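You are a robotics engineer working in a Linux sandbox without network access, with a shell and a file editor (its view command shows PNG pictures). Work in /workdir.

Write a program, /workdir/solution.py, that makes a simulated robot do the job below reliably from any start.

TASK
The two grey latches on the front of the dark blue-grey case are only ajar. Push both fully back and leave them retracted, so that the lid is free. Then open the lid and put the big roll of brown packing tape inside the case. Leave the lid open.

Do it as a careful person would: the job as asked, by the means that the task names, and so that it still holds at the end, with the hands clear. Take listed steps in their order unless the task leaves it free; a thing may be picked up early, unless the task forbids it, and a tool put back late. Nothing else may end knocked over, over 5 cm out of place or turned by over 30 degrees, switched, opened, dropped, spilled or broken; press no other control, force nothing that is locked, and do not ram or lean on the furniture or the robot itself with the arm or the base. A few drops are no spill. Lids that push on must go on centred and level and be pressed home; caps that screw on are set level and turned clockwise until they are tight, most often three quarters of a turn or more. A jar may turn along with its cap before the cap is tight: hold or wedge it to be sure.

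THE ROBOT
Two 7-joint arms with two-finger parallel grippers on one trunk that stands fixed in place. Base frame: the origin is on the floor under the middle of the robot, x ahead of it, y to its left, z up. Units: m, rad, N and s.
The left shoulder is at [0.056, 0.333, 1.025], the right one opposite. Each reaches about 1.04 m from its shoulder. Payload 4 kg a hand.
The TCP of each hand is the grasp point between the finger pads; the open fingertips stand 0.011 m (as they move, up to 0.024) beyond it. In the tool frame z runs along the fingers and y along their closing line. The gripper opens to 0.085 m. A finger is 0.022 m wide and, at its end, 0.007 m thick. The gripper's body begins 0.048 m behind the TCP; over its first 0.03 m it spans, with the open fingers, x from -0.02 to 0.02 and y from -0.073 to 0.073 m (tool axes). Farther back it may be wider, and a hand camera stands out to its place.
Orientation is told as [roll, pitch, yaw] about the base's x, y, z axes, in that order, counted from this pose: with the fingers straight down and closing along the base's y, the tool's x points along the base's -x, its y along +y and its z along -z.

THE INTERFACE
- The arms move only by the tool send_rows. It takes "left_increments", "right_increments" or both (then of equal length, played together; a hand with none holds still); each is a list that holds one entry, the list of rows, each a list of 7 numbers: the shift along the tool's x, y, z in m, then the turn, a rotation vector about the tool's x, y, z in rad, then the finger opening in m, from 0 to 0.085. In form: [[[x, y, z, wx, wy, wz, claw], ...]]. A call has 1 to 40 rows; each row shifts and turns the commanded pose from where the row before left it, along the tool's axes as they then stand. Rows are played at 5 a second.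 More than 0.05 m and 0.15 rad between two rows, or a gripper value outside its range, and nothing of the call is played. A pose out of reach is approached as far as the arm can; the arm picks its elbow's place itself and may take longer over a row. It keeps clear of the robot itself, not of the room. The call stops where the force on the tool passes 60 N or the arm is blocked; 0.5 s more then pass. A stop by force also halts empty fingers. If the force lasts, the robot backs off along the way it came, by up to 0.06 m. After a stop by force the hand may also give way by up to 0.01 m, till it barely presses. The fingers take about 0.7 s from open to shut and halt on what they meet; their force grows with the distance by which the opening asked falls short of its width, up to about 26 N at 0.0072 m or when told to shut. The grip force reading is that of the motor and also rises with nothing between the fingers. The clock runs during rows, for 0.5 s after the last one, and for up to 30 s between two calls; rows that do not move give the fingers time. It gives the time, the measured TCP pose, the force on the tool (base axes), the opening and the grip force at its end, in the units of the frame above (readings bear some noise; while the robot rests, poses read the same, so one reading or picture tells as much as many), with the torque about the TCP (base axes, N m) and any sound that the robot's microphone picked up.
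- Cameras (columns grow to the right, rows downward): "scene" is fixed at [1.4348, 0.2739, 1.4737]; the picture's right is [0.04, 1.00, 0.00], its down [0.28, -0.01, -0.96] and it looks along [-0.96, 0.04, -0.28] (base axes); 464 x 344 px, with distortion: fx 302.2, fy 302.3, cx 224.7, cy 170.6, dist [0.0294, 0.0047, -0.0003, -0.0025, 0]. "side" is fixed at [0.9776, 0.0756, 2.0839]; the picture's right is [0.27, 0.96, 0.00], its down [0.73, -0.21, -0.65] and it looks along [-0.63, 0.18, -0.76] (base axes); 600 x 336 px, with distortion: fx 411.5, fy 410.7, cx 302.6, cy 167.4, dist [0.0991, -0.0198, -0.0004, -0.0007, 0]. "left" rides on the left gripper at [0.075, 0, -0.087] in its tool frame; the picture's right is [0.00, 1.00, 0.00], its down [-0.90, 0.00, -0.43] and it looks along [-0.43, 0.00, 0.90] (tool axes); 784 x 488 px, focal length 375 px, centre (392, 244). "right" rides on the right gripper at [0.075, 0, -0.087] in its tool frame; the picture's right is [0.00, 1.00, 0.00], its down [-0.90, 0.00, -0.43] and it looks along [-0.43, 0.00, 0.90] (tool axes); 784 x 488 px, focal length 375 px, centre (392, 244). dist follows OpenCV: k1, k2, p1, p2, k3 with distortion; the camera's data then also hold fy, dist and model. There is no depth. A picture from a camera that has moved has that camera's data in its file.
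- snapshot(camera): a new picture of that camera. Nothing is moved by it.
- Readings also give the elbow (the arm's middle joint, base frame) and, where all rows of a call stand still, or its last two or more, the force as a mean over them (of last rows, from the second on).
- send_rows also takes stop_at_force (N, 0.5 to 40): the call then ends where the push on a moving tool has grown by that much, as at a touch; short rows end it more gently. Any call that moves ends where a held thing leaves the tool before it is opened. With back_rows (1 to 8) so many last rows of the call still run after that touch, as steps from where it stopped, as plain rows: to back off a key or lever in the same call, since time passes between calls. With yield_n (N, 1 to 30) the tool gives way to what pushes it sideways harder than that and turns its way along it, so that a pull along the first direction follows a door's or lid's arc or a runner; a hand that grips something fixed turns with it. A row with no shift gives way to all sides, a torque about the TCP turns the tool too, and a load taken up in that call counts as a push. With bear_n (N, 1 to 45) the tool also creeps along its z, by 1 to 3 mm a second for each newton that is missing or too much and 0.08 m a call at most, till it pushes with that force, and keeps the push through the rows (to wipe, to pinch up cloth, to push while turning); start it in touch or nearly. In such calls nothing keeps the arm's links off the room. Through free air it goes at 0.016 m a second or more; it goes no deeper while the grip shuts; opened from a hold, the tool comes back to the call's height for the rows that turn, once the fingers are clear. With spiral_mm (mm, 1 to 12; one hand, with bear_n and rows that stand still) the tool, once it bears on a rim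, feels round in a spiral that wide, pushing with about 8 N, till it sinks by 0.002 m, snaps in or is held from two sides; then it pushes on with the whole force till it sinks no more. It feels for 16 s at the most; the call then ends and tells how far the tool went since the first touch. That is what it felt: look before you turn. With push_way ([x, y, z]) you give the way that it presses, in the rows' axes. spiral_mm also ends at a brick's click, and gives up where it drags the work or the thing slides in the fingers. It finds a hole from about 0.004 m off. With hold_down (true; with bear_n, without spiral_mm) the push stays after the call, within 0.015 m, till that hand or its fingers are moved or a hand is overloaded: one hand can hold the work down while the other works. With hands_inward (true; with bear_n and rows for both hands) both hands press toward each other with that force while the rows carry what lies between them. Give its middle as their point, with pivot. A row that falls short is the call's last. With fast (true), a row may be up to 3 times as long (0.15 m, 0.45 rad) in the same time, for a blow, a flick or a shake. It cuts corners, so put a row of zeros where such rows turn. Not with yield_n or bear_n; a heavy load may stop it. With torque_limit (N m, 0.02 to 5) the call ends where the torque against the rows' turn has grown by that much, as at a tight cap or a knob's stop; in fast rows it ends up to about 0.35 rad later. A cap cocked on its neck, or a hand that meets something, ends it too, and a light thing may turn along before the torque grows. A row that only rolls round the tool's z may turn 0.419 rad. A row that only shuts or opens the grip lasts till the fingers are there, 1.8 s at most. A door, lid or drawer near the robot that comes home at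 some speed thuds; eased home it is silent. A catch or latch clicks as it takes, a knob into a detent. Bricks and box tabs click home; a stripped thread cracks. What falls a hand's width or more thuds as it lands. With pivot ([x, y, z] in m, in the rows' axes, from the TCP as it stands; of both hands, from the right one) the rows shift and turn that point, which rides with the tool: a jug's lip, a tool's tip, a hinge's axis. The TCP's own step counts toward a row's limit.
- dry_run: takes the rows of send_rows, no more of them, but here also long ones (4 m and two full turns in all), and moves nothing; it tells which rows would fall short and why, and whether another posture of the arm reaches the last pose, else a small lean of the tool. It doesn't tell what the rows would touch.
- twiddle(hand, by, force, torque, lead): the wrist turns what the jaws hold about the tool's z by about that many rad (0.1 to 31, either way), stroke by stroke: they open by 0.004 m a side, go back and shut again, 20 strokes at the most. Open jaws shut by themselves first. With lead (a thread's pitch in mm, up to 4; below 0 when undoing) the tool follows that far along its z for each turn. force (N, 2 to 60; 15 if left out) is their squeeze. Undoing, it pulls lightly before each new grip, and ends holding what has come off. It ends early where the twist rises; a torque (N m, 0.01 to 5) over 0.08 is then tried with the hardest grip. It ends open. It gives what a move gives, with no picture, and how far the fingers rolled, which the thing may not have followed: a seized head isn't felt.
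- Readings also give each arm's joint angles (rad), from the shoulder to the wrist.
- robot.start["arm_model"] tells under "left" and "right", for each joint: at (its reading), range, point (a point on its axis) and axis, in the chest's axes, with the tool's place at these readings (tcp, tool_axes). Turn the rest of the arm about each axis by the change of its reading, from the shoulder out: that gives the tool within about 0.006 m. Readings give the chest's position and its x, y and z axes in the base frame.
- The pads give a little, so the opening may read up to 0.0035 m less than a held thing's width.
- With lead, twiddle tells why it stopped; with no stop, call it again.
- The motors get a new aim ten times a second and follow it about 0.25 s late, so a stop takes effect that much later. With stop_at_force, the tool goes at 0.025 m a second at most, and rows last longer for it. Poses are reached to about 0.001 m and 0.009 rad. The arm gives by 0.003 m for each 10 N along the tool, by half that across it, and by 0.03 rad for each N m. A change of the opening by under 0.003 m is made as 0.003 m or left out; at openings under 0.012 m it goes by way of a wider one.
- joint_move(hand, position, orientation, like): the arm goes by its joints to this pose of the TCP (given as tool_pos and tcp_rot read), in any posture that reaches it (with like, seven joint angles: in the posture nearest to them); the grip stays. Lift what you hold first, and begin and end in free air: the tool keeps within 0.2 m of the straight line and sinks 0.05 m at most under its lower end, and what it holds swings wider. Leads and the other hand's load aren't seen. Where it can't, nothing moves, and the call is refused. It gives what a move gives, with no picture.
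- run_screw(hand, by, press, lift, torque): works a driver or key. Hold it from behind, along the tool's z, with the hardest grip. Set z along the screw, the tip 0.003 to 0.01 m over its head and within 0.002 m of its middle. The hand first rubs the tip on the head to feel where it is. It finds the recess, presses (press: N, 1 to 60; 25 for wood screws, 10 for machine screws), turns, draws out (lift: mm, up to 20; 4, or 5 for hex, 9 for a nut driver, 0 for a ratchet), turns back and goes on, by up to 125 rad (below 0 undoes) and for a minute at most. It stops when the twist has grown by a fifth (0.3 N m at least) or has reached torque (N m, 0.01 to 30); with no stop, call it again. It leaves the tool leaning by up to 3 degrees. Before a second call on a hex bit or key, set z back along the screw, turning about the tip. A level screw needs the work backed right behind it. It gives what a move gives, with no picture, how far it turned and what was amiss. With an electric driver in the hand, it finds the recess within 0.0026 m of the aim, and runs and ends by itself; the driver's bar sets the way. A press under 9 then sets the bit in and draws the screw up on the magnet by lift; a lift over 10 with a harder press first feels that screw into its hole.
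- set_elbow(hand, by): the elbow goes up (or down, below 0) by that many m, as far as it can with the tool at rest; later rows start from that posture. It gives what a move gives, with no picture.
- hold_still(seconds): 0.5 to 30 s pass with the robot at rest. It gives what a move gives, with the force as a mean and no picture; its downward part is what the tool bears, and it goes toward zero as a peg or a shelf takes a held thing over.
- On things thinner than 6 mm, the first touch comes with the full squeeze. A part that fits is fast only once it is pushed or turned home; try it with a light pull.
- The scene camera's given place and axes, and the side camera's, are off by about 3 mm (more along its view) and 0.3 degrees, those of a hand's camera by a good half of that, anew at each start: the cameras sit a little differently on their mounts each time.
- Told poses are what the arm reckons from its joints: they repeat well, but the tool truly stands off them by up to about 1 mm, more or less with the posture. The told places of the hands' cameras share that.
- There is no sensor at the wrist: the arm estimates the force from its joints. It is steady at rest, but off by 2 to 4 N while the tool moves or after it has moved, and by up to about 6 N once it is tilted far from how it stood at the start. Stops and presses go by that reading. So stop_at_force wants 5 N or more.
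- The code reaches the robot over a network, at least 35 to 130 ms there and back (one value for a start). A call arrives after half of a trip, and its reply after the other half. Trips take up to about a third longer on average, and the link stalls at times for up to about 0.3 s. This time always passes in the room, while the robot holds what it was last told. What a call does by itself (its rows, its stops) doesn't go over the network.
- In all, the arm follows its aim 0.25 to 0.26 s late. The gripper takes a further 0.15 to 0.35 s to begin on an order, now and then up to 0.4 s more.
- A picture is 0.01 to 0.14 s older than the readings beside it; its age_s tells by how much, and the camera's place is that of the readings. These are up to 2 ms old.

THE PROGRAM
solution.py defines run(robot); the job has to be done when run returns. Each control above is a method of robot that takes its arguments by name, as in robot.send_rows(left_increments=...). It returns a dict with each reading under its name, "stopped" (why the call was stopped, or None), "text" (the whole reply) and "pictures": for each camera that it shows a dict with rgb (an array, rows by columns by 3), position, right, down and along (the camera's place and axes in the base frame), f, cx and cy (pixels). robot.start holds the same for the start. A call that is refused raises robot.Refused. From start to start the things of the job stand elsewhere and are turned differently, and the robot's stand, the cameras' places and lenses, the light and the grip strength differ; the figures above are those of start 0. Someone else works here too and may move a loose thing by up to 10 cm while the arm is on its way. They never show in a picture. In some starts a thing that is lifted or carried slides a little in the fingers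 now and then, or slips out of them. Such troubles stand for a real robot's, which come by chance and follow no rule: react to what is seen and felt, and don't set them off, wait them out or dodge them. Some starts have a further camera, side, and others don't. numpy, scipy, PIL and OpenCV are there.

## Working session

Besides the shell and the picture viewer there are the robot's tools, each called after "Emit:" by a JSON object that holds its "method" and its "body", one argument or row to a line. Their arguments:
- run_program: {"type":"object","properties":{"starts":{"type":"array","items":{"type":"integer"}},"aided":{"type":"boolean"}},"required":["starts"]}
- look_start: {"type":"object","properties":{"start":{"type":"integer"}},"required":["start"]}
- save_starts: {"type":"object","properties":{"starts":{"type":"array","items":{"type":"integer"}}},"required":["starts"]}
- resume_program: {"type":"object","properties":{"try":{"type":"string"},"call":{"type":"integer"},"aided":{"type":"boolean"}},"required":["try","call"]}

Start 0 reads:
t: 0.0
left_tool_pos: [0.1741, 0.6555, 1.2287]
left_tcp_rot: [-0.002, 0.0, 0.0]
left_ft_force: [0.0, 0.0, 0.0]
left_moment: [0.0, 0.0, 0.0]
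left_width: 0.0853
left_grasp_force: 0.1
left_joint angles: [-0.944, 0.105, 0.351, 1.164, -0.038, 1.881, -1.859]
left_elbow: [0.0819, 0.3709, 1.443]
right_tool_pos: [0.3738, -0.3354, 1.1297]
right_tcp_rot: [-0.002, -0.002, -0.002]
right_ft_force: [0.0, 0.0, 0.0]
right_moment: [0.0, 0.0, 0.0]
right_width: 0.0853
right_grasp_force: 0.0
right_joint angles: [2.04, -0.731, 1.047, 1.618, 0.654, 1.874, 2.236]
right_elbow: [0.1929, -0.5731, 1.341]
chest position: [0.0002, 0.0, 1.025]
chest axes: [[1.0, 0.0, 0.0], [0.0, 1.0, 0.0], [0.0, 0.0, 1.0]]
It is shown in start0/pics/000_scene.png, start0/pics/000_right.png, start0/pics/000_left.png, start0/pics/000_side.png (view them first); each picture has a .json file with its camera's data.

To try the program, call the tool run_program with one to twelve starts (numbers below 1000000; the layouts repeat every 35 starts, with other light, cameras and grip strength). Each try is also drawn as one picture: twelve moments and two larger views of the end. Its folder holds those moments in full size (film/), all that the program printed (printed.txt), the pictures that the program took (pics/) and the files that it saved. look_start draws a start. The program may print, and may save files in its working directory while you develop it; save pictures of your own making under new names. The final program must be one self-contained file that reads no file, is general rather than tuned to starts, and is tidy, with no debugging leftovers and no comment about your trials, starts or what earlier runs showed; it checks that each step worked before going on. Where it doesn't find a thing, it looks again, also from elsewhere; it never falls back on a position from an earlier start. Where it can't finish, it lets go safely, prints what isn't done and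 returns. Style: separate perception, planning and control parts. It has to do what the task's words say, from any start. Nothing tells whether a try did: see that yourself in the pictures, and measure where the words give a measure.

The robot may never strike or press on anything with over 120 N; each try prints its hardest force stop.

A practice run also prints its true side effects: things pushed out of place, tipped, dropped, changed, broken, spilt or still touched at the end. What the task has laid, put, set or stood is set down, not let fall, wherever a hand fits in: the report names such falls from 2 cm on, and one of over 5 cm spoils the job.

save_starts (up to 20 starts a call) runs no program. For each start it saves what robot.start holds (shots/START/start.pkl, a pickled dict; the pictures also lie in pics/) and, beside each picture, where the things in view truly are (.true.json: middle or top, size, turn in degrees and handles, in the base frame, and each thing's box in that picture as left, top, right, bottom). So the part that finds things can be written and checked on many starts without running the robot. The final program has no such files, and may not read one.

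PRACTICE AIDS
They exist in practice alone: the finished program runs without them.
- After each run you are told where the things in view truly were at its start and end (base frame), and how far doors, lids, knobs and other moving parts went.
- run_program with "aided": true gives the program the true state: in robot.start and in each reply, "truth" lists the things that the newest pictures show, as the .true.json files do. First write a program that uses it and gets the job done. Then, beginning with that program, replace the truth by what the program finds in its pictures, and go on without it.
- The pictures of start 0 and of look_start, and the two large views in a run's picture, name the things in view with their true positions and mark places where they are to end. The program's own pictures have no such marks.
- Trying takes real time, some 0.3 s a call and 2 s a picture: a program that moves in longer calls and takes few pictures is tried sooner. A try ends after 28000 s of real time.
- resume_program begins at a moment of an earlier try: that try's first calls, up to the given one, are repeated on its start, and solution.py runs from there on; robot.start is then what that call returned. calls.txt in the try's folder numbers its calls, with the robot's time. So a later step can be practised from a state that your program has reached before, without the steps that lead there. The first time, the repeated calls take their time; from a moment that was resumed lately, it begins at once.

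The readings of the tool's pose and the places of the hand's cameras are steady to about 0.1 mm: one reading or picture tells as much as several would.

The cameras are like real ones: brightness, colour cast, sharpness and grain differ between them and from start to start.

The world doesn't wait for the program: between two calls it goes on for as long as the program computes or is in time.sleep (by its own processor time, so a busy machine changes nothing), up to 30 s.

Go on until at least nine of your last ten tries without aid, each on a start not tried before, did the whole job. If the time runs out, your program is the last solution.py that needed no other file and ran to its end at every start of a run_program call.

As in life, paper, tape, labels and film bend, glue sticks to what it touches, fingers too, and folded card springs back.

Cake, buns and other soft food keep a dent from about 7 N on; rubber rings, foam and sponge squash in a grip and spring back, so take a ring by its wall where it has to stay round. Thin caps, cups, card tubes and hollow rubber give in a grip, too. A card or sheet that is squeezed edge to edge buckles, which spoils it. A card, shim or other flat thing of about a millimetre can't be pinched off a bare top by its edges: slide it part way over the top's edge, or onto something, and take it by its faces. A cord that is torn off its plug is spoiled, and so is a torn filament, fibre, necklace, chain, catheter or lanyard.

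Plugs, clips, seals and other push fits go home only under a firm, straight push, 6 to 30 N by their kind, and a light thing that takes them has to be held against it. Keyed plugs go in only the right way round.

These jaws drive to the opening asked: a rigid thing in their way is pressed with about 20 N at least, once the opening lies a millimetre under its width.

```bash
cd /workdir; ls -laR . | head -50; for f in start0/pics/*.json; do echo $f; cat $f; echo; done; nproc; free -g; python3 -c "import cv2, scipy, numpy; print(cv2.__version__, scipy.__version__, numpy.__version__)"
```

```text
.:
total 16
drwxr-xr-x  4 agent agent 4096 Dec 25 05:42 .
drwxr-xr-x 22 root  root  4096 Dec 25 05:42 ..
drwxr-xr-x  2 agent agent 4096 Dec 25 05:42 pics
drwxr-xr-x  3 agent agent 4096 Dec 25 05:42 start0

./pics:
total 8
drwxr-xr-x 2 agent agent 4096 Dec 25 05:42 .
drwxr-xr-x 4 agent agent 4096 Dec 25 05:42 ..

./start0:
total 12
drwxr-xr-x 3 agent agent 4096 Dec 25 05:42 .
drwxr-xr-x 4 agent agent 4096 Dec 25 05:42 ..
drwxr-xr-x 2 agent agent 4096 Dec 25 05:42 pics

./start0/pics:
total 1356
drwxr-xr-x 2 agent agent   4096 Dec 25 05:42 .
drwxr-xr-x 3 agent agent   4096 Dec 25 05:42 ..
-rw-r--r-- 1 agent agent    196 Jan  1  1970 000_left.json
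-rw-r--r-- 1 agent agent 480163 Jan  1  1970 000_left.png
-rw-r--r-- 1 agent agent    198 Jan  1  1970 000_right.json
-rw-r--r-- 1 agent agent 348168 Jan  1  1970 000_right.png
-rw-r--r-- 1 agent agent    276 Jan  1  1970 000_scene.json
-rw-r--r-- 1 agent agent 236153 Jan  1  1970 000_scene.png
-rw-r--r-- 1 agent agent    277 Jan  1  1970 000_side.json
-rw-r--r-- 1 agent agent 288610 Jan  1  1970 000_side.png
start0/pics/000_left.json
{"position": [0.099, 0.6552, 1.3161], "right": [0.0009, 1.0, -0.0014], "down": [0.9026, -0.0002, 0.4305], "along": [0.4305, -0.0016, -0.9026], "f": 375.2, "cx": 392.0, "cy": 244.0, "age_s": 0.032}
start0/pics/000_right.json
{"position": [0.2988, -0.3351, 1.2163], "right": [0.0012, 1.0, -0.0012], "down": [0.9019, -0.0006, 0.4318], "along": [0.4318, -0.0016, -0.9019], "f": 375.2, "cx": 392.0, "cy": 244.0, "age_s": 0.049}
start0/pics/000_scene.json
{"position": [1.4348, 0.2739, 1.4737], "right": [0.0396, 0.9992, 0.0], "down": [0.2756, -0.0109, -0.9612], "along": [-0.9605, 0.0381, -0.2758], "f": 302.2, "cx": 224.7, "cy": 170.6, "fy": 302.3, "dist": [0.0294, 0.0047, -0.0003, -0.0025, 0], "model": "radial", "age_s": 0.061}
start0/pics/000_side.json
{"position": [0.9776, 0.0756, 2.0839], "right": [0.2734, 0.9619, 0.0], "down": [0.7287, -0.2071, -0.6528], "along": [-0.6279, 0.1785, -0.7575], "f": 411.5, "cx": 302.6, "cy": 167.4, "fy": 410.7, "dist": [0.0991, -0.0198, -0.0004, -0.0007, 0], "model": "radial", "age_s": 0.104}
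2
               total        used        free      shared  buff/cache   available
Mem:               3           0           3           0           0           3
Swap:              0           0           0
4.12.0 1.16.1 2.3.5
```

View /workdir/start0/pics/000_scene.png

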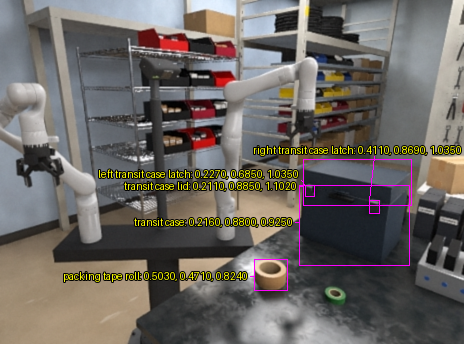

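View /workdir/start0/pics/000_side.png

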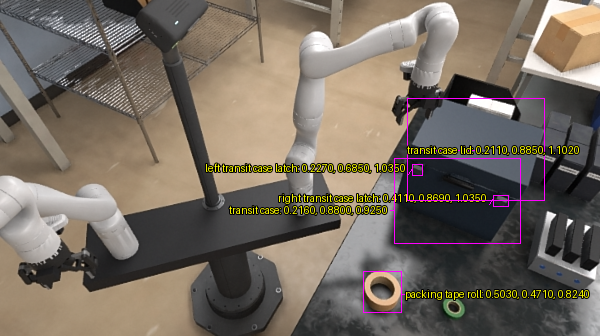

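View /workdir/start0/pics/000_left.png

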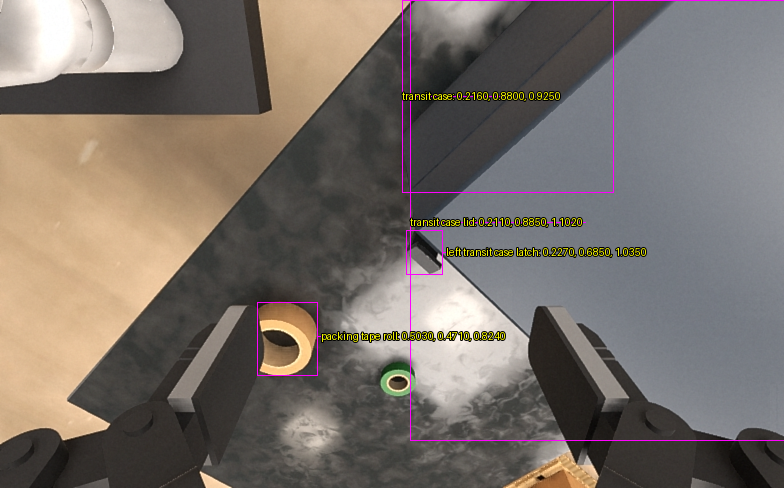

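View /workdir/start0/pics/000_right.png

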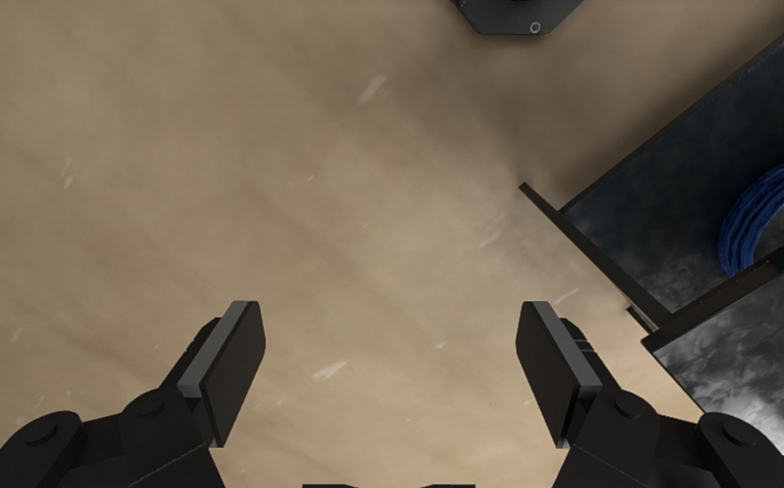

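Emit:
{"method": "save_starts", "body": {
  "starts": [0,1,2,3,4,5,6,7,8,9,10,11,12,13,14,15,16,17,18,19]
}}

```text
shots/0: start.pkl, pics/000_scene.true.json, pics/000_right.true.json, pics/000_left.true.json, pics/000_side.true.json
shots/1: start.pkl, pics/000_scene.true.json, pics/000_right.true.json, pics/000_left.true.json, pics/000_side.true.json
shots/2: start.pkl, pics/000_scene.true.json, pics/000_right.true.json, pics/000_left.true.json, pics/000_side.true.json
shots/3: start.pkl, pics/000_scene.true.json, pics/000_right.true.json, pics/000_left.true.json, pics/000_side.true.json
shots/4: start.pkl, pics/000_scene.true.json, pics/000_right.true.json, pics/000_left.true.json, pics/000_side.true.json
shots/5: start.pkl, pics/000_scene.true.json, pics/000_right.true.json, pics/000_left.true.json, pics/000_side.true.json
shots/6: start.pkl, pics/000_scene.true.json, pics/000_right.true.json, pics/000_left.true.json, pics/000_side.true.json
shots/7: start.pkl, pics/000_scene.true.json, pics/000_right.true.json, pics/000_left.true.json, pics/000_side.true.json
shots/8: start.pkl, pics/000_scene.true.json, pics/000_right.true.json, pics/000_left.true.json, pics/000_side.true.json
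shots/9: start.pkl, pics/000_scene.true.json, pics/000_right.true.json, pics/000_left.true.json, pics/000_side.true.json
shots/10: start.pkl, pics/000_scene.true.json, pics/000_right.true.json, pics/000_left.true.json, pics/000_side.true.json
shots/11: start.pkl, pics/000_scene.true.json, pics/000_right.true.json, pics/000_left.true.json, pics/000_side.true.json
shots/12: start.pkl, pics/000_scene.true.json, pics/000_right.true.json, pics/000_left.true.json, pics/000_side.true.json
shots/13: start.pkl, pics/000_scene.true.json, pics/000_right.true.json, pics/000_left.true.json, pics/000_side.true.json
shots/14: start.pkl, pics/000_scene.true.json, pics/000_right.true.json, pics/000_left.true.json, pics/000_side.true.json
shots/15: start.pkl, pics/000_scene.true.json, pics/000_right.true.json, pics/000_left.true.json, pics/000_side.true.json
shots/16: start.pkl, pics/000_scene.true.json, pics/000_right.true.json, pics/000_left.true.json, pics/000_side.true.json
shots/17: start.pkl, pics/000_scene.true.json, pics/000_right.true.json, pics/000_left.true.json, pics/000_side.true.json
shots/18: start.pkl, pics/000_scene.true.json, pics/000_right.true.json, pics/000_left.true.json, pics/000_side.true.json
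shots/19: start.pkl, pics/000_scene.true.json, pics/000_right.true.json, pics/000_left.true.json, pics/000_side.true.json
```

```bash
cd /workdir; ls shots/0 shots/0/pics; cat shots/0/pics/*.true.json; python3 -c "
import pickle
d=pickle.load(open('shots/0/start.pkl','rb'))
for k,v in d.items():
    if k=='pictures':
        for c,p in v.items(): print(c,{a:(b.shape if a=='rgb' else b) for a,b in p.items()})
    else: print(k,':',v)
"
```

```text
shots/0:
pics
start.pkl

shots/0/pics:
000_left.json
000_left.png
000_left.true.json
000_right.json
000_right.png
000_right.true.json
000_scene.json
000_scene.png
000_scene.true.json
000_side.json
000_side.png
000_side.true.json
{"time_s": 0.0, "things": [{"name": "left transit case latch", "centre": [0.227, 0.685, 1.035], "handles": [[0.235, 0.678, 1.056]], "moves": "turns", "axis": [0.71, 0.71, 0.0], "pivot": [0.216, 0.697, 1.022], "now": 25.0, "shut_open": [0.0, 80.0], "box": [406, 230, 442, 274]}, {"name": "right transit case latch", "centre": [0.411, 0.869, 1.035], "handles": [[0.418, 0.861, 1.056]], "moves": "turns", "axis": [0.71, 0.71, 0.0], "pivot": [0.4, 0.88, 1.022], "now": 25.0, "shut_open": [0.0, 80.0]}, {"name": "transit case lid", "centre": [0.211, 0.885, 1.102], "handles": [[0.312, 0.784, 1.06]], "moves": "turns", "axis": [-0.71, -0.71, 0.0], "pivot": [0.115, 0.981, 1.05], "now": -0.0, "shut_open": [0.0, 105.0], "box": [410, 0, 784, 440]}, {"name": "packing tape roll", "centre": [0.503, 0.471, 0.824], "size": [0.114, 0.114, 0.048], "yaw": -1.0, "tilt": 0, "foot_top_z": [0.8, 0.848], "box": [257, 302, 317, 375]}, {"name": "transit case", "centre": [0.216, 0.88, 0.925], "size": [0.35, 0.285, 0.25], "yaw": 45.0, "tilt": 0, "foot_top_z": [0.8, 1.05], "box": [402, 0, 613, 192]}]}{"time_s": 0.0, "things": [{"name": "left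 transit case latch", "centre": [0.227, 0.685, 1.035], "handles": [[0.235, 0.678, 1.056]], "moves": "turns", "axis": [0.71, 0.71, 0.0], "pivot": [0.216, 0.697, 1.022], "now": 25.0, "shut_open": [0.0, 80.0]}, {"name": "right transit case latch", "centre": [0.411, 0.869, 1.035], "handles": [[0.418, 0.861, 1.056]], "moves": "turns", "axis": [0.71, 0.71, 0.0], "pivot": [0.4, 0.88, 1.022], "now": 25.0, "shut_open": [0.0, 80.0]}, {"name": "transit case lid", "centre": [0.211, 0.885, 1.102], "handles": [[0.312, 0.784, 1.06]], "moves": "turns", "axis": [-0.71, -0.71, 0.0], "pivot": [0.115, 0.981, 1.05], "now": -0.0, "shut_open": [0.0, 105.0]}, {"name": "packing tape roll", "centre": [0.503, 0.471, 0.824], "size": [0.114, 0.114, 0.048], "yaw": -1.0, "tilt": 0, "foot_top_z": [0.8, 0.848]}, {"name": "transit case", "centre": [0.216, 0.88, 0.925], "size": [0.35, 0.285, 0.25], "yaw": 45.0, "tilt": 0, "foot_top_z": [0.8, 1.05]}]}{"time_s": 0.0, "things": [{"name": "left transit case latch", "centre": [0.227, 0.685, 1.035], "handles": [[0.235, 0.678, 1.056]], "moves": "turns", "axis": [0.71, 0.71, 0.0], "pivot": [0.216, 0.697, 1.022], "now": 25.0, "shut_open": [0.0, 80.0], "box": [305, 185, 314, 196]}, {"name": "right transit case latch", "centre": [0.411, 0.869, 1.035], "handles": [[0.418, 0.861, 1.056]], "moves": "turns", "axis": [0.71, 0.71, 0.0], "pivot": [0.4, 0.88, 1.022], "now": 25.0, "shut_open": [0.0, 80.0], "box": [369, 200, 379, 213]}, {"name": "transit case lid", "centre": [0.211, 0.885, 1.102], "handles": [[0.312, 0.784, 1.06]], "moves": "turns", "axis": [-0.71, -0.71, 0.0], "pivot": [0.115, 0.981, 1.05], "now": -0.0, "shut_open": [0.0, 105.0], "box": [303, 159, 411, 205]}, {"name": "packing tape roll", "centre": [0.503, 0.471, 0.824], "size": [0.114, 0.114, 0.048], "yaw":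 -1.0, "tilt": 0, "foot_top_z": [0.8, 0.848], "box": [254, 259, 287, 290]}, {"name": "transit case", "centre": [0.216, 0.88, 0.925], "size": [0.35, 0.285, 0.25], "yaw": 45.0, "tilt": 0, "foot_top_z": [0.8, 1.05], "box": [299, 185, 409, 265]}]}{"time_s": 0.0, "things": [{"name": "left transit case latch", "centre": [0.227, 0.685, 1.035], "handles": [[0.235, 0.678, 1.056]], "moves": "turns", "axis": [0.71, 0.71, 0.0], "pivot": [0.216, 0.697, 1.022], "now": 25.0, "shut_open": [0.0, 80.0], "box": [412, 164, 422, 175]}, {"name": "right transit case latch", "centre": [0.411, 0.869, 1.035], "handles": [[0.418, 0.861, 1.056]], "moves": "turns", "axis": [0.71, 0.71, 0.0], "pivot": [0.4, 0.88, 1.022], "now": 25.0, "shut_open": [0.0, 80.0], "box": [493, 195, 508, 206]}, {"name": "transit case lid", "centre": [0.211, 0.885, 1.102], "handles": [[0.312, 0.784, 1.06]], "moves": "turns", "axis": [-0.71, -0.71, 0.0], "pivot": [0.115, 0.981, 1.05], "now": -0.0, "shut_open": [0.0, 105.0], "box": [407, 98, 544, 200]}, {"name": "packing tape roll", "centre": [0.503, 0.471, 0.824], "size": [0.114, 0.114, 0.048], "yaw": -1.0, "tilt": 0, "foot_top_z": [0.8, 0.848], "box": [363, 271, 401, 312]}, {"name": "transit case", "centre": [0.216, 0.88, 0.925], "size": [0.35, 0.285, 0.25], "yaw": 45.0, "tilt": 0, "foot_top_z": [0.8, 1.05], "box": [394, 158, 520, 243]}]}stopped : None
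text : t: 0.0
left_tool_pos: [0.1741, 0.6555, 1.2287]
left_tcp_rot: [-0.002, 0.0, 0.0]
left_ft_force: [0.0, 0.0, 0.0]
left_moment: [0.0, 0.0, 0.0]
left_width: 0.0853
left_grasp_force: 0.1
left_joint angles: [-0.944, 0.105, 0.351, 1.164, -0.038, 1.881, -1.859]
left_elbow: [0.0819, 0.3709, 1.443]
right_tool_pos: [0.3738, -0.3354, 1.1297]
right_tcp_rot: [-0.002, -0.002, -0.002]
right_ft_force: [0.0, 0.0, 0.0]
right_moment: [0.0, 0.0, 0.0]
right_width: 0.0853
right_grasp_force: 0.0
right_joint angles: [2.04, -0.731, 1.047, 1.618, 0.654, 1.874, 2.236]
right_elbow: [0.1929, -0.5731, 1.341]
chest position: [0.0002, 0.0, 1.025]
chest axes: [[1.0, 0.0, 0.0], [0.0, 1.0, 0.0], [0.0, 0.0, 1.0]]
t : 0.0
left_tool_pos : [0.1741, 0.6555, 1.2287]
left_tcp_rot : [-0.002, 0.0, 0.0]
left_ft_force : [0.0, 0.0, 0.0]
left_moment : [0.0, 0.0, 0.0]
left_width : 0.0853
left_grasp_force : 0.1
left_joint angles : [-0.944, 0.105, 0.351, 1.164, -0.038, 1.881, -1.859]
left_elbow : [0.0819, 0.3709, 1.443]
right_tool_pos : [0.3738, -0.3354, 1.1297]
right_tcp_rot : [-0.002, -0.002, -0.002]
right_ft_force : [0.0, 0.0, 0.0]
right_moment : [0.0, 0.0, 0.0]
right_width : 0.0853
right_grasp_force : 0.0
right_joint angles : [2.04, -0.731, 1.047, 1.618, 0.654, 1.874, 2.236]
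right_elbow : [0.1929, -0.5731, 1.341]
chest position : [0.0002, 0.0, 1.025]
chest axes : [[1.0, 0.0, 0.0], [0.0, 1.0, 0.0], [0.0, 0.0, 1.0]]
scene {'position': array([1.4348, 0.2739, 1.4737]), 'right': array([0.0396, 0.9992, 0.    ]), 'down': array([ 0.2756, -0.0109, -0.9612]), 'along': array([-0.9605,  0.0381, -0.2758]), 'f': 302.2, 'cx': 224.7, 'cy': 170.6, 'fy': 302.3, 'dist': array([ 0.0294,  0.0047, -0.0003, -0.0025,  0.    ]), 'model': 'radial', 'age_s': 0.061, 'rgb': (344, 464, 3)}
right {'position': array([ 0.2988, -0.3351,  1.2163]), 'right': array([ 0.0012,  1.    , -0.0012]), 'down': array([ 9.019e-01, -6.000e-04,  4.318e-01]), 'along': array([ 0.4318, -0.0016, -0.9019]), 'f': 375.2, 'cx': 392.0, 'cy': 244.0, 'age_s': 0.049, 'rgb': (488, 784, 3)}
left {'position': array([0.099 , 0.6552, 1.3161]), 'right': array([ 9.0e-04,  1.0e+00, -1.4e-03]), 'down': array([ 9.026e-01, -2.000e-04,  4.305e-01]), 'along': array([ 0.4305, -0.0016, -0.9026]), 'f': 375.2, 'cx': 392.0, 'cy': 244.0, 'age_s': 0.032, 'rgb': (488, 784, 3)}
side {'position': array([0.9776, 0.0756, 2.0839]), 'right': array([0.2734, 0.9619, 0.    ]), 'down': array([ 0.7287, -0.2071, -0.6528]), 'along': array([-0.6279,  0.1785, -0.7575]), 'f': 411.5, 'cx': 302.6, 'cy': 167.4, 'fy': 410.7, 'dist': array([ 0.0991, -0.0198, -0.0004, -0.0007,  0.    ]), 'model': 'radial', 'age_s': 0.104, 'rgb': (336, 600, 3)}
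arm_model : {'left': {'at': [-0.94475, 0.10437, 0.35064, 1.16396, -0.0384, 1.88112, -1.85895], 'range': [[-3.05433, 3.05433], [-2.19911, 2.19911], [-3.05433, 3.05433], [0.03491, 2.53073], [-3.05433, 3.05433], [-2.04204, 2.04204], [-3.05433, 3.05433]], 'point': [[0.06, 0.33, -0.1284], [0.0556, 0.3331, 0.0], [0.0633, 0.3547, 0.2092], [0.0823, 0.3707, 0.4182], [0.145, 0.5593, 0.4813], [0.1739, 0.656, 0.5134], [0.1741, 0.6556, 0.346]], 'axis': [[0.0, 0.0, -1.0], [-0.8103, 0.586, 0.0], [0.0611, 0.0845, 0.9946], [-0.9612, 0.2736, 0.0358], [0.2713, 0.9134, 0.3036], [-0.9586, 0.2849, -0.0007], [0.0002, -0.0019, -1.0]], 'slides': [False, False, False, False, False, False, False], 'tcp': [0.1741, 0.6554, 0.2039], 'tool_axes': [[-1.0, 0.0008, -0.0002], [0.0008, 1.0, -0.0019], [0.0002, -0.0019, -1.0]]}, 'right': {'at': [2.03994, -0.73199, 1.04737, 1.61792, 0.65415, 1.87431, 2.23629], 'range': [[-3.05433, 3.05433], [-2.19911, 2.19911], [-3.05433, 3.05433], [0.03491, 2.53073], [-3.05433, 3.05433], [-2.04204, 2.04204], [-3.05433, 3.05433]], 'point': [[0.06, -0.33, -0.1284], [0.0648, -0.3276, 0.0], [0.1341, -0.4501, 0.1565], [0.1929, -0.5733, 0.3167], [0.3111, -0.4146, 0.3826], [0.3734, -0.335, 0.4143], [0.3735, -0.3352, 0.2468]], 'axis': [[0.0, 0.0, 1.0], [-0.8919, -0.4522, 0.0], [-0.3022, 0.5961, -0.7439], [-0.7372, 0.3486, 0.5788], [-0.5894, -0.7506, -0.2986], [-0.786, 0.6182, -0.0024], [-0.0017, 0.0017, 1.0]], 'slides': [False, False, False, False, False, False, False], 'tcp': [0.3738, -0.3354, 0.1048], 'tool_axes': [[-1.0, 0.001, -0.0017], [0.001, 1.0, -0.0017], [0.0017, -0.0017, -1.0]]}}
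```

Emit:
{"method": "save_starts", "body": {
  "starts": [20,21,22,23,24,25,26,27,28,29,30,31,32,33,34,35,36,37,38,39]
}}

```text
shots/20: start.pkl, pics/000_scene.true.json, pics/000_right.true.json, pics/000_left.true.json, pics/000_side.true.json
shots/21: start.pkl, pics/000_scene.true.json, pics/000_right.true.json, pics/000_left.true.json, pics/000_side.true.json
shots/22: start.pkl, pics/000_scene.true.json, pics/000_right.true.json, pics/000_left.true.json, pics/000_side.true.json
shots/23: start.pkl, pics/000_scene.true.json, pics/000_right.true.json, pics/000_left.true.json, pics/000_side.true.json
shots/24: start.pkl, pics/000_scene.true.json, pics/000_right.true.json, pics/000_left.true.json, pics/000_side.true.json
shots/25: start.pkl, pics/000_scene.true.json, pics/000_right.true.json, pics/000_left.true.json, pics/000_side.true.json
shots/26: start.pkl, pics/000_scene.true.json, pics/000_right.true.json, pics/000_left.true.json, pics/000_side.true.json
shots/27: start.pkl, pics/000_scene.true.json, pics/000_right.true.json, pics/000_left.true.json, pics/000_side.true.json
shots/28: start.pkl, pics/000_scene.true.json, pics/000_right.true.json, pics/000_left.true.json, pics/000_side.true.json
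shots/29: start.pkl, pics/000_scene.true.json, pics/000_right.true.json, pics/000_left.true.json, pics/000_side.true.json
shots/30: start.pkl, pics/000_scene.true.json, pics/000_right.true.json, pics/000_left.true.json, pics/000_side.true.json
shots/31: start.pkl, pics/000_scene.true.json, pics/000_right.true.json, pics/000_left.true.json, pics/000_side.true.json
shots/32: start.pkl, pics/000_scene.true.json, pics/000_right.true.json, pics/000_left.true.json, pics/000_side.true.json
shots/33: start.pkl, pics/000_scene.true.json, pics/000_right.true.json, pics/000_left.true.json, pics/000_side.true.json
shots/34: start.pkl, pics/000_scene.true.json, pics/000_right.true.json, pics/000_left.true.json, pics/000_side.true.json
shots/35: start.pkl, pics/000_scene.true.json, pics/000_right.true.json, pics/000_left.true.json, pics/000_side.true.json
shots/36: start.pkl, pics/000_scene.true.json, pics/000_right.true.json, pics/000_left.true.json, pics/000_side.true.json
shots/37: start.pkl, pics/000_scene.true.json, pics/000_right.true.json, pics/000_left.true.json, pics/000_side.true.json
shots/38: start.pkl, pics/000_scene.true.json, pics/000_right.true.json, pics/000_left.true.json, pics/000_side.true.json
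shots/39: start.pkl, pics/000_scene.true.json, pics/000_right.true.json, pics/000_left.true.json, pics/000_side.true.json
```

```bash
cd /workdir; cat > summ.py <<'E'
import pickle,json,glob,numpy as np,os
for s in sorted(int(x) for x in os.listdir('shots')):
    d=pickle.load(open(f'shots/{s}/start.pkl','rb'))
    T={}
    for f in glob.glob(f'shots/{s}/pics/*.true.json'):
        for t in json.load(open(f))['things']: T.setdefault(t['name'],t)
    c=T['transit case'];r=T['packing tape roll'];l=T['left transit case latch'];lid=T['transit case lid']
    print(s,list(d['pictures']),'case',c['centre'],c['size'],c['yaw'],'roll',r['centre'],r['size'],'latch',l['now'],T['right transit case latch']['now'],l['shut_open'],lid['shut_open'],'L',d['left_tool_pos'],'R',d['right_tool_pos'], len(T))
E
python3 summ.py
```

```text
0 ['scene', 'right', 'left', 'side'] case [0.216, 0.88, 0.925] [0.35, 0.285, 0.25] 45.0 roll [0.503, 0.471, 0.824] [0.114, 0.114, 0.048] latch 25.0 25.0 [0.0, 80.0] [0.0, 105.0] L [0.1741, 0.6555, 1.2287] R [0.3738, -0.3354, 1.1297] 5
1 ['scene', 'right', 'left', 'side'] case [0.75, -0.091, 0.925] [0.35, 0.285, 0.25] -48.0 roll [0.431, -0.476, 0.824] [0.114, 0.114, 0.048] latch 25.0 25.0 [0.0, 80.0] [0.0, 105.0] L [0.3741, 0.3354, 1.1294] R [0.3743, -0.3357, 1.1299] 5
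2 ['scene', 'right', 'left', 'side'] case [0.699, 0.29, 0.925] [0.35, 0.285, 0.25] 3.0 roll [0.74, -0.327, 0.824] [0.114, 0.114, 0.048] latch 25.0 25.0 [0.0, 80.0] [0.0, 105.0] L [0.3735, 0.3353, 1.1296] R [0.374, -0.3353, 1.1295] 5
3 ['scene', 'right', 'left', 'side'] case [0.763, -0.281, 0.925] [0.35, 0.285, 0.25] -44.0 roll [0.326, -0.474, 0.824] [0.114, 0.114, 0.048] latch 25.0 25.0 [0.0, 80.0] [0.0, 105.0] L [0.374, 0.3353, 1.1294] R [0.3738, -0.3356, 1.129] 6
4 ['scene', 'right', 'left', 'side'] case [0.326, 0.77, 0.925] [0.35, 0.285, 0.25] 45.0 roll [0.53, 0.546, 0.824] [0.114, 0.114, 0.048] latch 25.0 25.0 [0.0, 80.0] [0.0, 105.0] L [0.1633, 0.6556, 1.2289] R [0.3734, -0.3357, 1.1285] 5
5 ['scene', 'right', 'left', 'side'] case [0.741, -0.136, 0.925] [0.35, 0.285, 0.25] -45.0 roll [0.668, -0.408, 0.824] [0.114, 0.114, 0.048] latch 25.0 25.0 [0.0, 80.0] [0.0, 105.0] L [0.3734, 0.3357, 1.1285] R [0.373, -0.3353, 1.1291] 6
6 ['scene', 'right', 'left', 'side'] case [0.778, 0.384, 0.925] [0.35, 0.285, 0.25] -2.0 roll [0.651, -0.14, 0.824] [0.114, 0.114, 0.048] latch 25.0 25.0 [0.0, 80.0] [0.0, 105.0] L [0.3736, 0.3352, 1.1292] R [0.3735, -0.3351, 1.1294] 5
7 ['scene', 'right', 'left', 'side'] case [0.19, 0.794, 0.925] [0.35, 0.285, 0.25] 45.0 roll [0.473, 0.354, 0.824] [0.114, 0.114, 0.048] latch 25.0 25.0 [0.0, 80.0] [0.0, 105.0] L [0.1745, 0.6554, 1.229] R [0.3735, -0.335, 1.1293] 5
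8 ['scene', 'right', 'left', 'side'] case [0.781, 0.347, 0.925] [0.35, 0.285, 0.25] 1.0 roll [0.732, -0.2, 0.824] [0.114, 0.114, 0.048] latch 25.0 25.0 [0.0, 80.0] [0.0, 105.0] L [0.3733, 0.3356, 1.1291] R [0.3739, -0.3351, 1.1299] 5
9 ['scene', 'right', 'left', 'side'] case [0.676, -0.212, 0.925] [0.35, 0.285, 0.25] -45.0 roll [0.335, -0.502, 0.824] [0.114, 0.114, 0.048] latch 25.0 25.0 [0.0, 80.0] [0.0, 105.0] L [0.3736, 0.3351, 1.1294] R [0.3743, -0.3348, 1.1297] 6
10 ['scene', 'right', 'left', 'side'] case [0.303, 0.746, 0.925] [0.35, 0.285, 0.25] 43.0 roll [0.375, 0.411, 0.824] [0.114, 0.114, 0.048] latch 25.0 25.0 [0.0, 80.0] [0.0, 105.0] L [0.3744, 0.3356, 1.129] R [0.3736, -0.3352, 1.1296] 5
11 ['scene', 'right', 'left', 'side'] case [0.725, 0.04, 0.925] [0.35, 0.285, 0.25] 0.0 roll [0.695, -0.374, 0.824] [0.114, 0.114, 0.048] latch 25.0 25.0 [0.0, 80.0] [0.0, 105.0] L [0.3733, 0.335, 1.1295] R [0.3733, -0.3358, 1.1292] 5
12 ['scene', 'right', 'left', 'side'] case [0.741, -0.299, 0.925] [0.35, 0.285, 0.25] -53.0 roll [0.286, -0.54, 0.824] [0.114, 0.114, 0.048] latch 25.0 25.0 [0.0, 80.0] [0.0, 105.0] L [0.3736, 0.3354, 1.1292] R [0.3733, -0.3353, 1.1291] 6
13 ['scene', 'right', 'left', 'side'] case [0.725, 0.371, 0.925] [0.35, 0.285, 0.25] 0.0 roll [0.556, 0.03, 0.824] [0.114, 0.114, 0.048] latch 25.0 25.0 [0.0, 80.0] [0.0, 105.0] L [0.3739, 0.3353, 1.1294] R [0.3736, -0.3354, 1.1294] 5
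14 ['scene', 'right', 'left', 'side'] case [0.388, -0.794, 0.925] [0.35, 0.285, 0.25] -97.0 roll [0.068, -0.708, 0.824] [0.114, 0.114, 0.048] latch 25.0 25.0 [0.0, 80.0] [0.0, 105.0] L [0.3737, 0.3352, 1.1294] R [0.3744, -0.3355, 1.1294] 5
15 ['scene', 'right', 'left', 'side'] case [0.775, 0.375, 0.925] [0.35, 0.285, 0.25] -6.0 roll [0.841, -0.023, 0.824] [0.114, 0.114, 0.048] latch 25.0 25.0 [0.0, 80.0] [0.0, 105.0] L [0.3736, 0.3356, 1.1293] R [0.3739, -0.3353, 1.1297] 5
16 ['scene', 'right', 'left', 'side'] case [0.72, -0.257, 0.925] [0.35, 0.285, 0.25] -45.0 roll [0.594, -0.543, 0.824] [0.114, 0.114, 0.048] latch 25.0 25.0 [0.0, 80.0] [0.0, 105.0] L [0.373, 0.3353, 1.1293] R [0.3735, -0.3353, 1.1291] 5
17 ['scene', 'right', 'left', 'side'] case [0.756, -0.269, 0.925] [0.35, 0.285, 0.25] -45.0 roll [0.592, -0.455, 0.824] [0.114, 0.114, 0.048] latch 25.0 25.0 [0.0, 80.0] [0.0, 105.0] L [0.3735, 0.3358, 1.1295] R [0.3736, -0.3353, 1.1291] 5
18 ['scene', 'right', 'left', 'side'] case [0.704, 0.083, 0.925] [0.35, 0.285, 0.25] -2.0 roll [0.904, -0.244, 0.824] [0.114, 0.114, 0.048] latch 25.0 25.0 [0.0, 80.0] [0.0, 105.0] L [0.3736, 0.3357, 1.1294] R [0.3738, -0.3353, 1.1295] 7
19 ['scene', 'right', 'left', 'side'] case [0.726, -0.192, 0.925] [0.35, 0.285, 0.25] -45.0 roll [0.651, -0.424, 0.824] [0.114, 0.114, 0.048] latch 25.0 25.0 [0.0, 80.0] [0.0, 105.0] L [0.3736, 0.3354, 1.1295] R [0.3736, -0.3355, 1.1293] 6
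20 ['scene', 'right', 'left', 'side'] case [0.715, -0.31, 0.925] [0.35, 0.285, 0.25] -45.0 roll [0.481, -0.502, 0.824] [0.114, 0.114, 0.048] latch 25.0 25.0 [0.0, 80.0] [0.0, 105.0] L [0.3736, 0.3358, 1.1292] R [0.3731, -0.3357, 1.1292] 5
21 ['scene', 'right', 'left', 'side'] case [0.729, -0.367, 0.925] [0.35, 0.285, 0.25] -45.0 roll [0.621, -0.614, 0.824] [0.114, 0.114, 0.048] latch 25.0 25.0 [0.0, 80.0] [0.0, 105.0] L [0.3742, 0.3354, 1.1295] R [0.1729, -0.6549, 1.1291] 5
22 ['scene', 'right', 'left', 'side'] case [0.75, -0.22, 0.925] [0.35, 0.285, 0.25] -48.0 roll [0.31, -0.507, 0.824] [0.114, 0.114, 0.048] latch 25.0 25.0 [0.0, 80.0] [0.0, 105.0] L [0.3739, 0.3355, 1.1294] R [0.3735, -0.3353, 1.129] 5
23 ['scene', 'right', 'left', 'side'] case [0.452, 0.686, 0.925] [0.35, 0.285, 0.25] 46.0 roll [0.684, 0.095, 0.824] [0.114, 0.114, 0.048] latch 25.0 25.0 [0.0, 80.0] [0.0, 105.0] L [0.1636, 0.6554, 1.1297] R [0.3736, -0.3354, 1.1292] 7
24 ['scene', 'right', 'left', 'side'] case [0.805, -0.149, 0.925] [0.35, 0.285, 0.25] -40.0 roll [0.504, -0.4, 0.824] [0.114, 0.114, 0.048] latch 25.0 25.0 [0.0, 80.0] [0.0, 105.0] L [0.3737, 0.3351, 1.1295] R [0.374, -0.3347, 1.1291] 6
25 ['scene', 'right', 'left', 'side'] case [0.712, -0.313, 0.925] [0.35, 0.285, 0.25] -45.0 roll [0.398, -0.366, 0.824] [0.114, 0.114, 0.048] latch 25.0 25.0 [0.0, 80.0] [0.0, 105.0] L [0.3737, 0.3357, 1.1291] R [0.3736, -0.3358, 1.1293] 5
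26 ['scene', 'right', 'left', 'side'] case [0.777, 0.327, 0.925] [0.35, 0.285, 0.25] 0.0 roll [0.908, 0.079, 0.824] [0.114, 0.114, 0.048] latch 25.0 25.0 [0.0, 80.0] [0.0, 105.0] L [0.3737, 0.3353, 1.1298] R [0.3738, -0.3359, 1.129] 5
27 ['scene', 'right', 'left', 'side'] case [0.725, 0.105, 0.925] [0.35, 0.285, 0.25] 0.0 roll [0.729, -0.396, 0.824] [0.114, 0.114, 0.048] latch 25.0 25.0 [0.0, 80.0] [0.0, 105.0] L [0.3733, 0.336, 1.1295] R [0.3732, -0.3351, 1.1291] 5
28 ['scene', 'right', 'left', 'side'] case [0.75, -0.41, 0.925] [0.35, 0.285, 0.25] -49.0 roll [0.367, -0.665, 0.824] [0.114, 0.114, 0.048] latch 25.0 25.0 [0.0, 80.0] [0.0, 105.0] L [0.3734, 0.3351, 1.1294] R [0.1735, -0.6549, 1.1291] 5
29 ['scene', 'right', 'left', 'side'] case [0.625, 0.377, 0.925] [0.35, 0.285, 0.25] 0.0 roll [0.573, -0.159, 0.824] [0.114, 0.114, 0.048] latch 25.0 25.0 [0.0, 80.0] [0.0, 105.0] L [0.3737, 0.3352, 1.1293] R [0.3739, -0.3353, 1.1295] 5
30 ['scene', 'right', 'left', 'side'] case [0.725, 0.351, 0.925] [0.35, 0.285, 0.25] 0.0 roll [0.553, 0.036, 0.824] [0.114, 0.114, 0.048] latch 25.0 25.0 [0.0, 80.0] [0.0, 105.0] L [0.3738, 0.3353, 1.1294] R [0.3736, -0.3349, 1.1288] 5
31 ['scene', 'right', 'left', 'side'] case [0.354, 0.724, 0.925] [0.35, 0.285, 0.25] 51.0 roll [0.771, 0.32, 0.824] [0.114, 0.114, 0.048] latch 25.0 25.0 [0.0, 80.0] [0.0, 105.0] L [0.3745, 0.3354, 1.1289] R [0.3733, -0.3359, 1.1291] 5
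32 ['scene', 'right', 'left', 'side'] case [0.725, 0.087, 0.925] [0.35, 0.285, 0.25] 0.0 roll [0.613, -0.147, 0.824] [0.114, 0.114, 0.048] latch 25.0 25.0 [0.0, 80.0] [0.0, 105.0] L [0.3729, 0.3359, 1.1296] R [0.3738, -0.3354, 1.1293] 7
33 ['scene', 'right', 'left', 'side'] case [0.725, 0.282, 0.925] [0.35, 0.285, 0.25] 0.0 roll [0.649, -0.265, 0.824] [0.114, 0.114, 0.048] latch 25.0 25.0 [0.0, 80.0] [0.0, 105.0] L [0.3733, 0.3355, 1.1295] R [0.3732, -0.335, 1.1297] 5
34 ['scene', 'right', 'left', 'side'] case [0.722, -0.401, 0.925] [0.35, 0.285, 0.25] -45.0 roll [0.371, -0.59, 0.824] [0.114, 0.114, 0.048] latch 25.0 25.0 [0.0, 80.0] [0.0, 105.0] L [0.3739, 0.3355, 1.1295] R [0.1736, -0.655, 1.1292] 5
35 ['scene', 'right', 'left', 'side'] case [0.216, 0.88, 0.925] [0.35, 0.285, 0.25] 45.0 roll [0.503, 0.471, 0.824] [0.114, 0.114, 0.048] latch 25.0 25.0 [0.0, 80.0] [0.0, 105.0] L [0.1638, 0.6555, 1.2295] R [0.374, -0.3347, 1.1296] 5
36 ['scene', 'right', 'left', 'side'] case [0.75, -0.091, 0.925] [0.35, 0.285, 0.25] -48.0 roll [0.431, -0.476, 0.824] [0.114, 0.114, 0.048] latch 25.0 25.0 [0.0, 80.0] [0.0, 105.0] L [0.3737, 0.3347, 1.1292] R [0.3731, -0.3351, 1.1294] 5
37 ['scene', 'right', 'left', 'side'] case [0.699, 0.29, 0.925] [0.35, 0.285, 0.25] 3.0 roll [0.74, -0.327, 0.824] [0.114, 0.114, 0.048] latch 25.0 25.0 [0.0, 80.0] [0.0, 105.0] L [0.3731, 0.3358, 1.1301] R [0.3738, -0.3355, 1.1293] 5
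38 ['scene', 'right', 'left', 'side'] case [0.763, -0.281, 0.925] [0.35, 0.285, 0.25] -44.0 roll [0.326, -0.474, 0.824] [0.114, 0.114, 0.048] latch 25.0 25.0 [0.0, 80.0] [0.0, 105.0] L [0.373, 0.3353, 1.1292] R [0.3733, -0.3352, 1.129] 6
39 ['scene', 'right', 'left', 'side'] case [0.326, 0.77, 0.925] [0.35, 0.285, 0.25] 45.0 roll [0.53, 0.546, 0.824] [0.114, 0.114, 0.048] latch 25.0 25.0 [0.0, 80.0] [0.0, 105.0] L [0.3741, 0.3356, 1.1291] R [0.3733, -0.3353, 1.1291] 5
```

```bash
cd /workdir; cat > sheet.py <<'E'
import pickle,sys,numpy as np,cv2
cam=sys.argv[1]; ids=[int(a) for a in sys.argv[3:]]
ims=[]
for s in ids:
    d=pickle.load(open(f'shots/{s}/start.pkl','rb'))
    im=d['pictures'][cam]['rgb'][:,:,::-1].copy()
    h,w=im.shape[:2]
    k=min(600/w,400/h)
    im=cv2.resize(im,None,fx=k,fy=k,interpolation=cv2.INTER_AREA)
    c=np.zeros((400,600,3),np.uint8);c[:im.shape[0],:im.shape[1]]=im
    cv2.putText(c,f'{s} {w}x{h}',(5,20),0,0.7,(0,255,255),2)
    ims.append(c)
while len(ims)%3: ims.append(np.zeros_like(ims[0]))
cv2.imwrite(sys.argv[2],np.vstack([np.hstack(ims[i:i+3]) for i in range(0,len(ims),3)]))
E
mkdir -p v; python3 sheet.py scene v/a.png 1 2 3 4 5 6 7 8 9 10 11 12; python3 sheet.py side v/b.png 1 2 3 4 5 6 7 8 9 10 11 12
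python3 - <<'E'
import pickle,json,glob,numpy as np,os
for s in range(40):
    d=pickle.load(open(f'shots/{s}/start.pkl','rb'))
    T={}
    for f in glob.glob(f'shots/{s}/pics/*.true.json'):
        for t in json.load(open(f))['things']: T.setdefault(t['name'],t)
    P=d['pictures']
    print(s,[ (c,P[c]['position'].round(2).tolist(),P[c]['f'],P[c]['rgb'].shape[:2]) for c in ('scene','side')],P['left']['f'],P['left']['rgb'].shape[:2],[k for k in T if 'transit' not in k and 'packing' not in k])
E
```

```text
0 [('scene', [1.43, 0.27, 1.47], 302.2, (344, 464)), ('side', [0.98, 0.08, 2.08], 411.5, (336, 600))] 375.2 (488, 784) []
1 [('scene', [1.14, -0.73, 1.5], 303.6, (344, 464)), ('side', [0.09, 0.6, 2.23], 443.5, (336, 600))] 375.2 (488, 784) []
2 [('scene', [0.73, -0.93, 1.38], 282.4, (344, 464)), ('side', [1.21, 0.01, 1.96], 348.1, (336, 600))] 375.2 (488, 784) []
3 [('scene', [0.85, -1.46, 1.56], 474.3, (344, 464)), ('side', [0.78, -0.9, 1.83], 385.3, (336, 600))] 375.2 (488, 784) ['insulating tape']
4 [('scene', [1.02, 1.15, 1.57], 362.5, (344, 464)), ('side', [1.4, -0.05, 2.13], 443.5, (336, 600))] 375.2 (488, 784) []
5 [('scene', [1.03, -0.89, 1.37], 267.0, (344, 464)), ('side', [0.63, -0.7, 1.91], 359.7, (336, 600))] 375.2 (488, 784) ['insulating tape']
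6 [('scene', [1.58, 0.13, 1.53], 399.9, (344, 464)), ('side', [0.65, -0.51, 1.94], 275.0, (336, 600))] 375.2 (488, 784) []
7 [('scene', [1.37, 0.31, 1.52], 310.2, (344, 464)), ('side', [1.0, 0.38, 2.06], 410.3, (336, 600))] 375.2 (488, 784) []
8 [('scene', [1.56, 0.27, 1.5], 373.2, (344, 464)), ('side', [1.23, -0.48, 1.71], 313.4, (336, 600))] 375.2 (488, 784) []
9 [('scene', [0.74, -1.03, 1.52], 303.4, (344, 464)), ('side', [1.18, -0.68, 2.12], 443.5, (336, 600))] 375.2 (488, 784) ['insulating tape']
10 [('scene', [1.41, 0.13, 1.41], 313.6, (344, 464)), ('side', [1.05, 0.15, 2.01], 437.4, (336, 600))] 375.2 (488, 784) []
11 [('scene', [1.08, -0.84, 1.44], 291.4, (344, 464)), ('side', [1.36, -0.11, 1.76], 363.4, (336, 600))] 375.2 (488, 784) []
12 [('scene', [1.08, -0.98, 1.51], 367.0, (344, 464)), ('side', [0.12, -1.61, 2.29], 443.5, (336, 600))] 375.2 (488, 784) ['insulating tape']
13 [('scene', [1.34, -0.46, 1.48], 357.3, (344, 464)), ('side', [1.15, -0.55, 2.18], 443.5, (336, 600))] 375.2 (488, 784) []
14 [('scene', [-0.58, -1.09, 1.43], 343.1, (344, 464)), ('side', [-0.39, -0.5, 2.12], 411.1, (336, 600))] 375.2 (488, 784) []
15 [('scene', [1.89, 0.18, 1.69], 474.3, (344, 464)), ('side', [1.15, -0.5, 1.77], 329.9, (336, 600))] 375.2 (488, 784) []
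16 [('scene', [0.87, -1.01, 1.49], 269.1, (344, 464)), ('side', [1.25, -0.84, 2.03], 427.0, (336, 600))] 375.2 (488, 784) []
17 [('scene', [0.92, -0.98, 1.31], 265.6, (344, 464)), ('side', [0.87, -0.67, 1.87], 337.1, (336, 600))] 375.2 (488, 784) []
18 [('scene', [1.11, -0.75, 1.49], 275.6, (344, 464)), ('side', [0.46, -0.91, 2.06], 443.5, (336, 600))] 375.2 (488, 784) ['parts bin', 'parts carton']
19 [('scene', [0.96, -0.92, 1.39], 265.2, (344, 464)), ('side', [0.22, -0.95, 2.12], 443.5, (336, 600))] 375.2 (488, 784) ['insulating tape']
20 [('scene', [0.97, -0.95, 1.49], 296.8, (344, 464)), ('side', [0.48, -0.83, 1.9], 365.2, (336, 600))] 375.2 (488, 784) []
21 [('scene', [0.42, -1.33, 1.45], 344.4, (344, 464)), ('side', [0.92, -0.98, 1.8], 311.3, (336, 600))] 375.2 (488, 784) []
22 [('scene', [1.13, -0.86, 1.5], 353.2, (344, 464)), ('side', [0.91, -0.57, 1.98], 364.4, (336, 600))] 375.2 (488, 784) []
23 [('scene', [0.64, -0.71, 1.49], 331.8, (344, 464)), ('side', [1.01, 1.01, 1.75], 361.7, (336, 600))] 375.2 (488, 784) ['parts carton', 'parts bin']
24 [('scene', [0.15, -0.96, 1.42], 299.1, (344, 464)), ('side', [1.13, -0.45, 1.86], 316.0, (336, 600))] 375.2 (488, 784) ['insulating tape']
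25 [('scene', [0.95, -0.93, 1.56], 345.9, (344, 464)), ('side', [0.42, -0.79, 1.91], 442.8, (336, 600))] 375.2 (488, 784) []
26 [('scene', [1.51, -0.35, 1.4], 333.9, (344, 464)), ('side', [0.91, -0.53, 1.88], 364.1, (336, 600))] 375.2 (488, 784) []
27 [('scene', [0.89, -0.97, 1.31], 288.7, (344, 464)), ('side', [0.73, -0.68, 1.89], 272.6, (336, 600))] 375.2 (488, 784) []
28 [('scene', [0.37, -1.38, 1.4], 330.8, (344, 464)), ('side', [1.06, -0.74, 1.95], 343.8, (336, 600))] 375.2 (488, 784) []
29 [('scene', [0.91, -0.74, 1.38], 316.9, (344, 464)), ('side', [1.16, 0.19, 1.88], 365.9, (336, 600))] 375.2 (488, 784) []
30 [('scene', [1.51, 0.01, 1.52], 391.0, (344, 464)), ('side', [0.7, -0.57, 1.84], 304.5, (336, 600))] 375.2 (488, 784) []
31 [('scene', [1.28, 0.79, 1.59], 331.1, (344, 464)), ('side', [1.1, 0.39, 2.0], 333.5, (336, 600))] 375.2 (488, 784) []
32 [('scene', [1.12, -1.05, 1.54], 464.5, (344, 464)), ('side', [1.2, -0.42, 1.66], 351.2, (336, 600))] 375.2 (488, 784) ['parts bin', 'parts carton']
33 [('scene', [1.56, 0.2, 1.34], 366.4, (344, 464)), ('side', [1.4, 0.3, 2.2], 443.5, (336, 600))] 375.2 (488, 784) []
34 [('scene', [1.12, -1.44, 1.65], 474.3, (344, 464)), ('side', [0.88, -0.92, 1.91], 387.3, (336, 600))] 375.2 (488, 784) []
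35 [('scene', [1.18, 1.06, 1.58], 336.7, (344, 464)), ('side', [1.03, 0.49, 2.09], 401.1, (336, 600))] 375.2 (488, 784) []
36 [('scene', [0.82, -1.0, 1.31], 283.7, (344, 464)), ('side', [0.28, 0.45, 1.95], 443.5, (336, 600))] 375.2 (488, 784) []
37 [('scene', [1.51, 0.1, 1.57], 361.6, (344, 464)), ('side', [1.28, -0.43, 1.73], 290.6, (336, 600))] 375.2 (488, 784) []
38 [('scene', [0.04, -1.1, 1.44], 308.8, (344, 464)), ('side', [1.01, -0.69, 1.86], 350.5, (336, 600))] 375.2 (488, 784) ['insulating tape']
39 [('scene', [1.0, 1.16, 1.58], 364.1, (344, 464)), ('side', [1.01, -0.27, 1.85], 356.6, (336, 600))] 375.2 (488, 784) []
```

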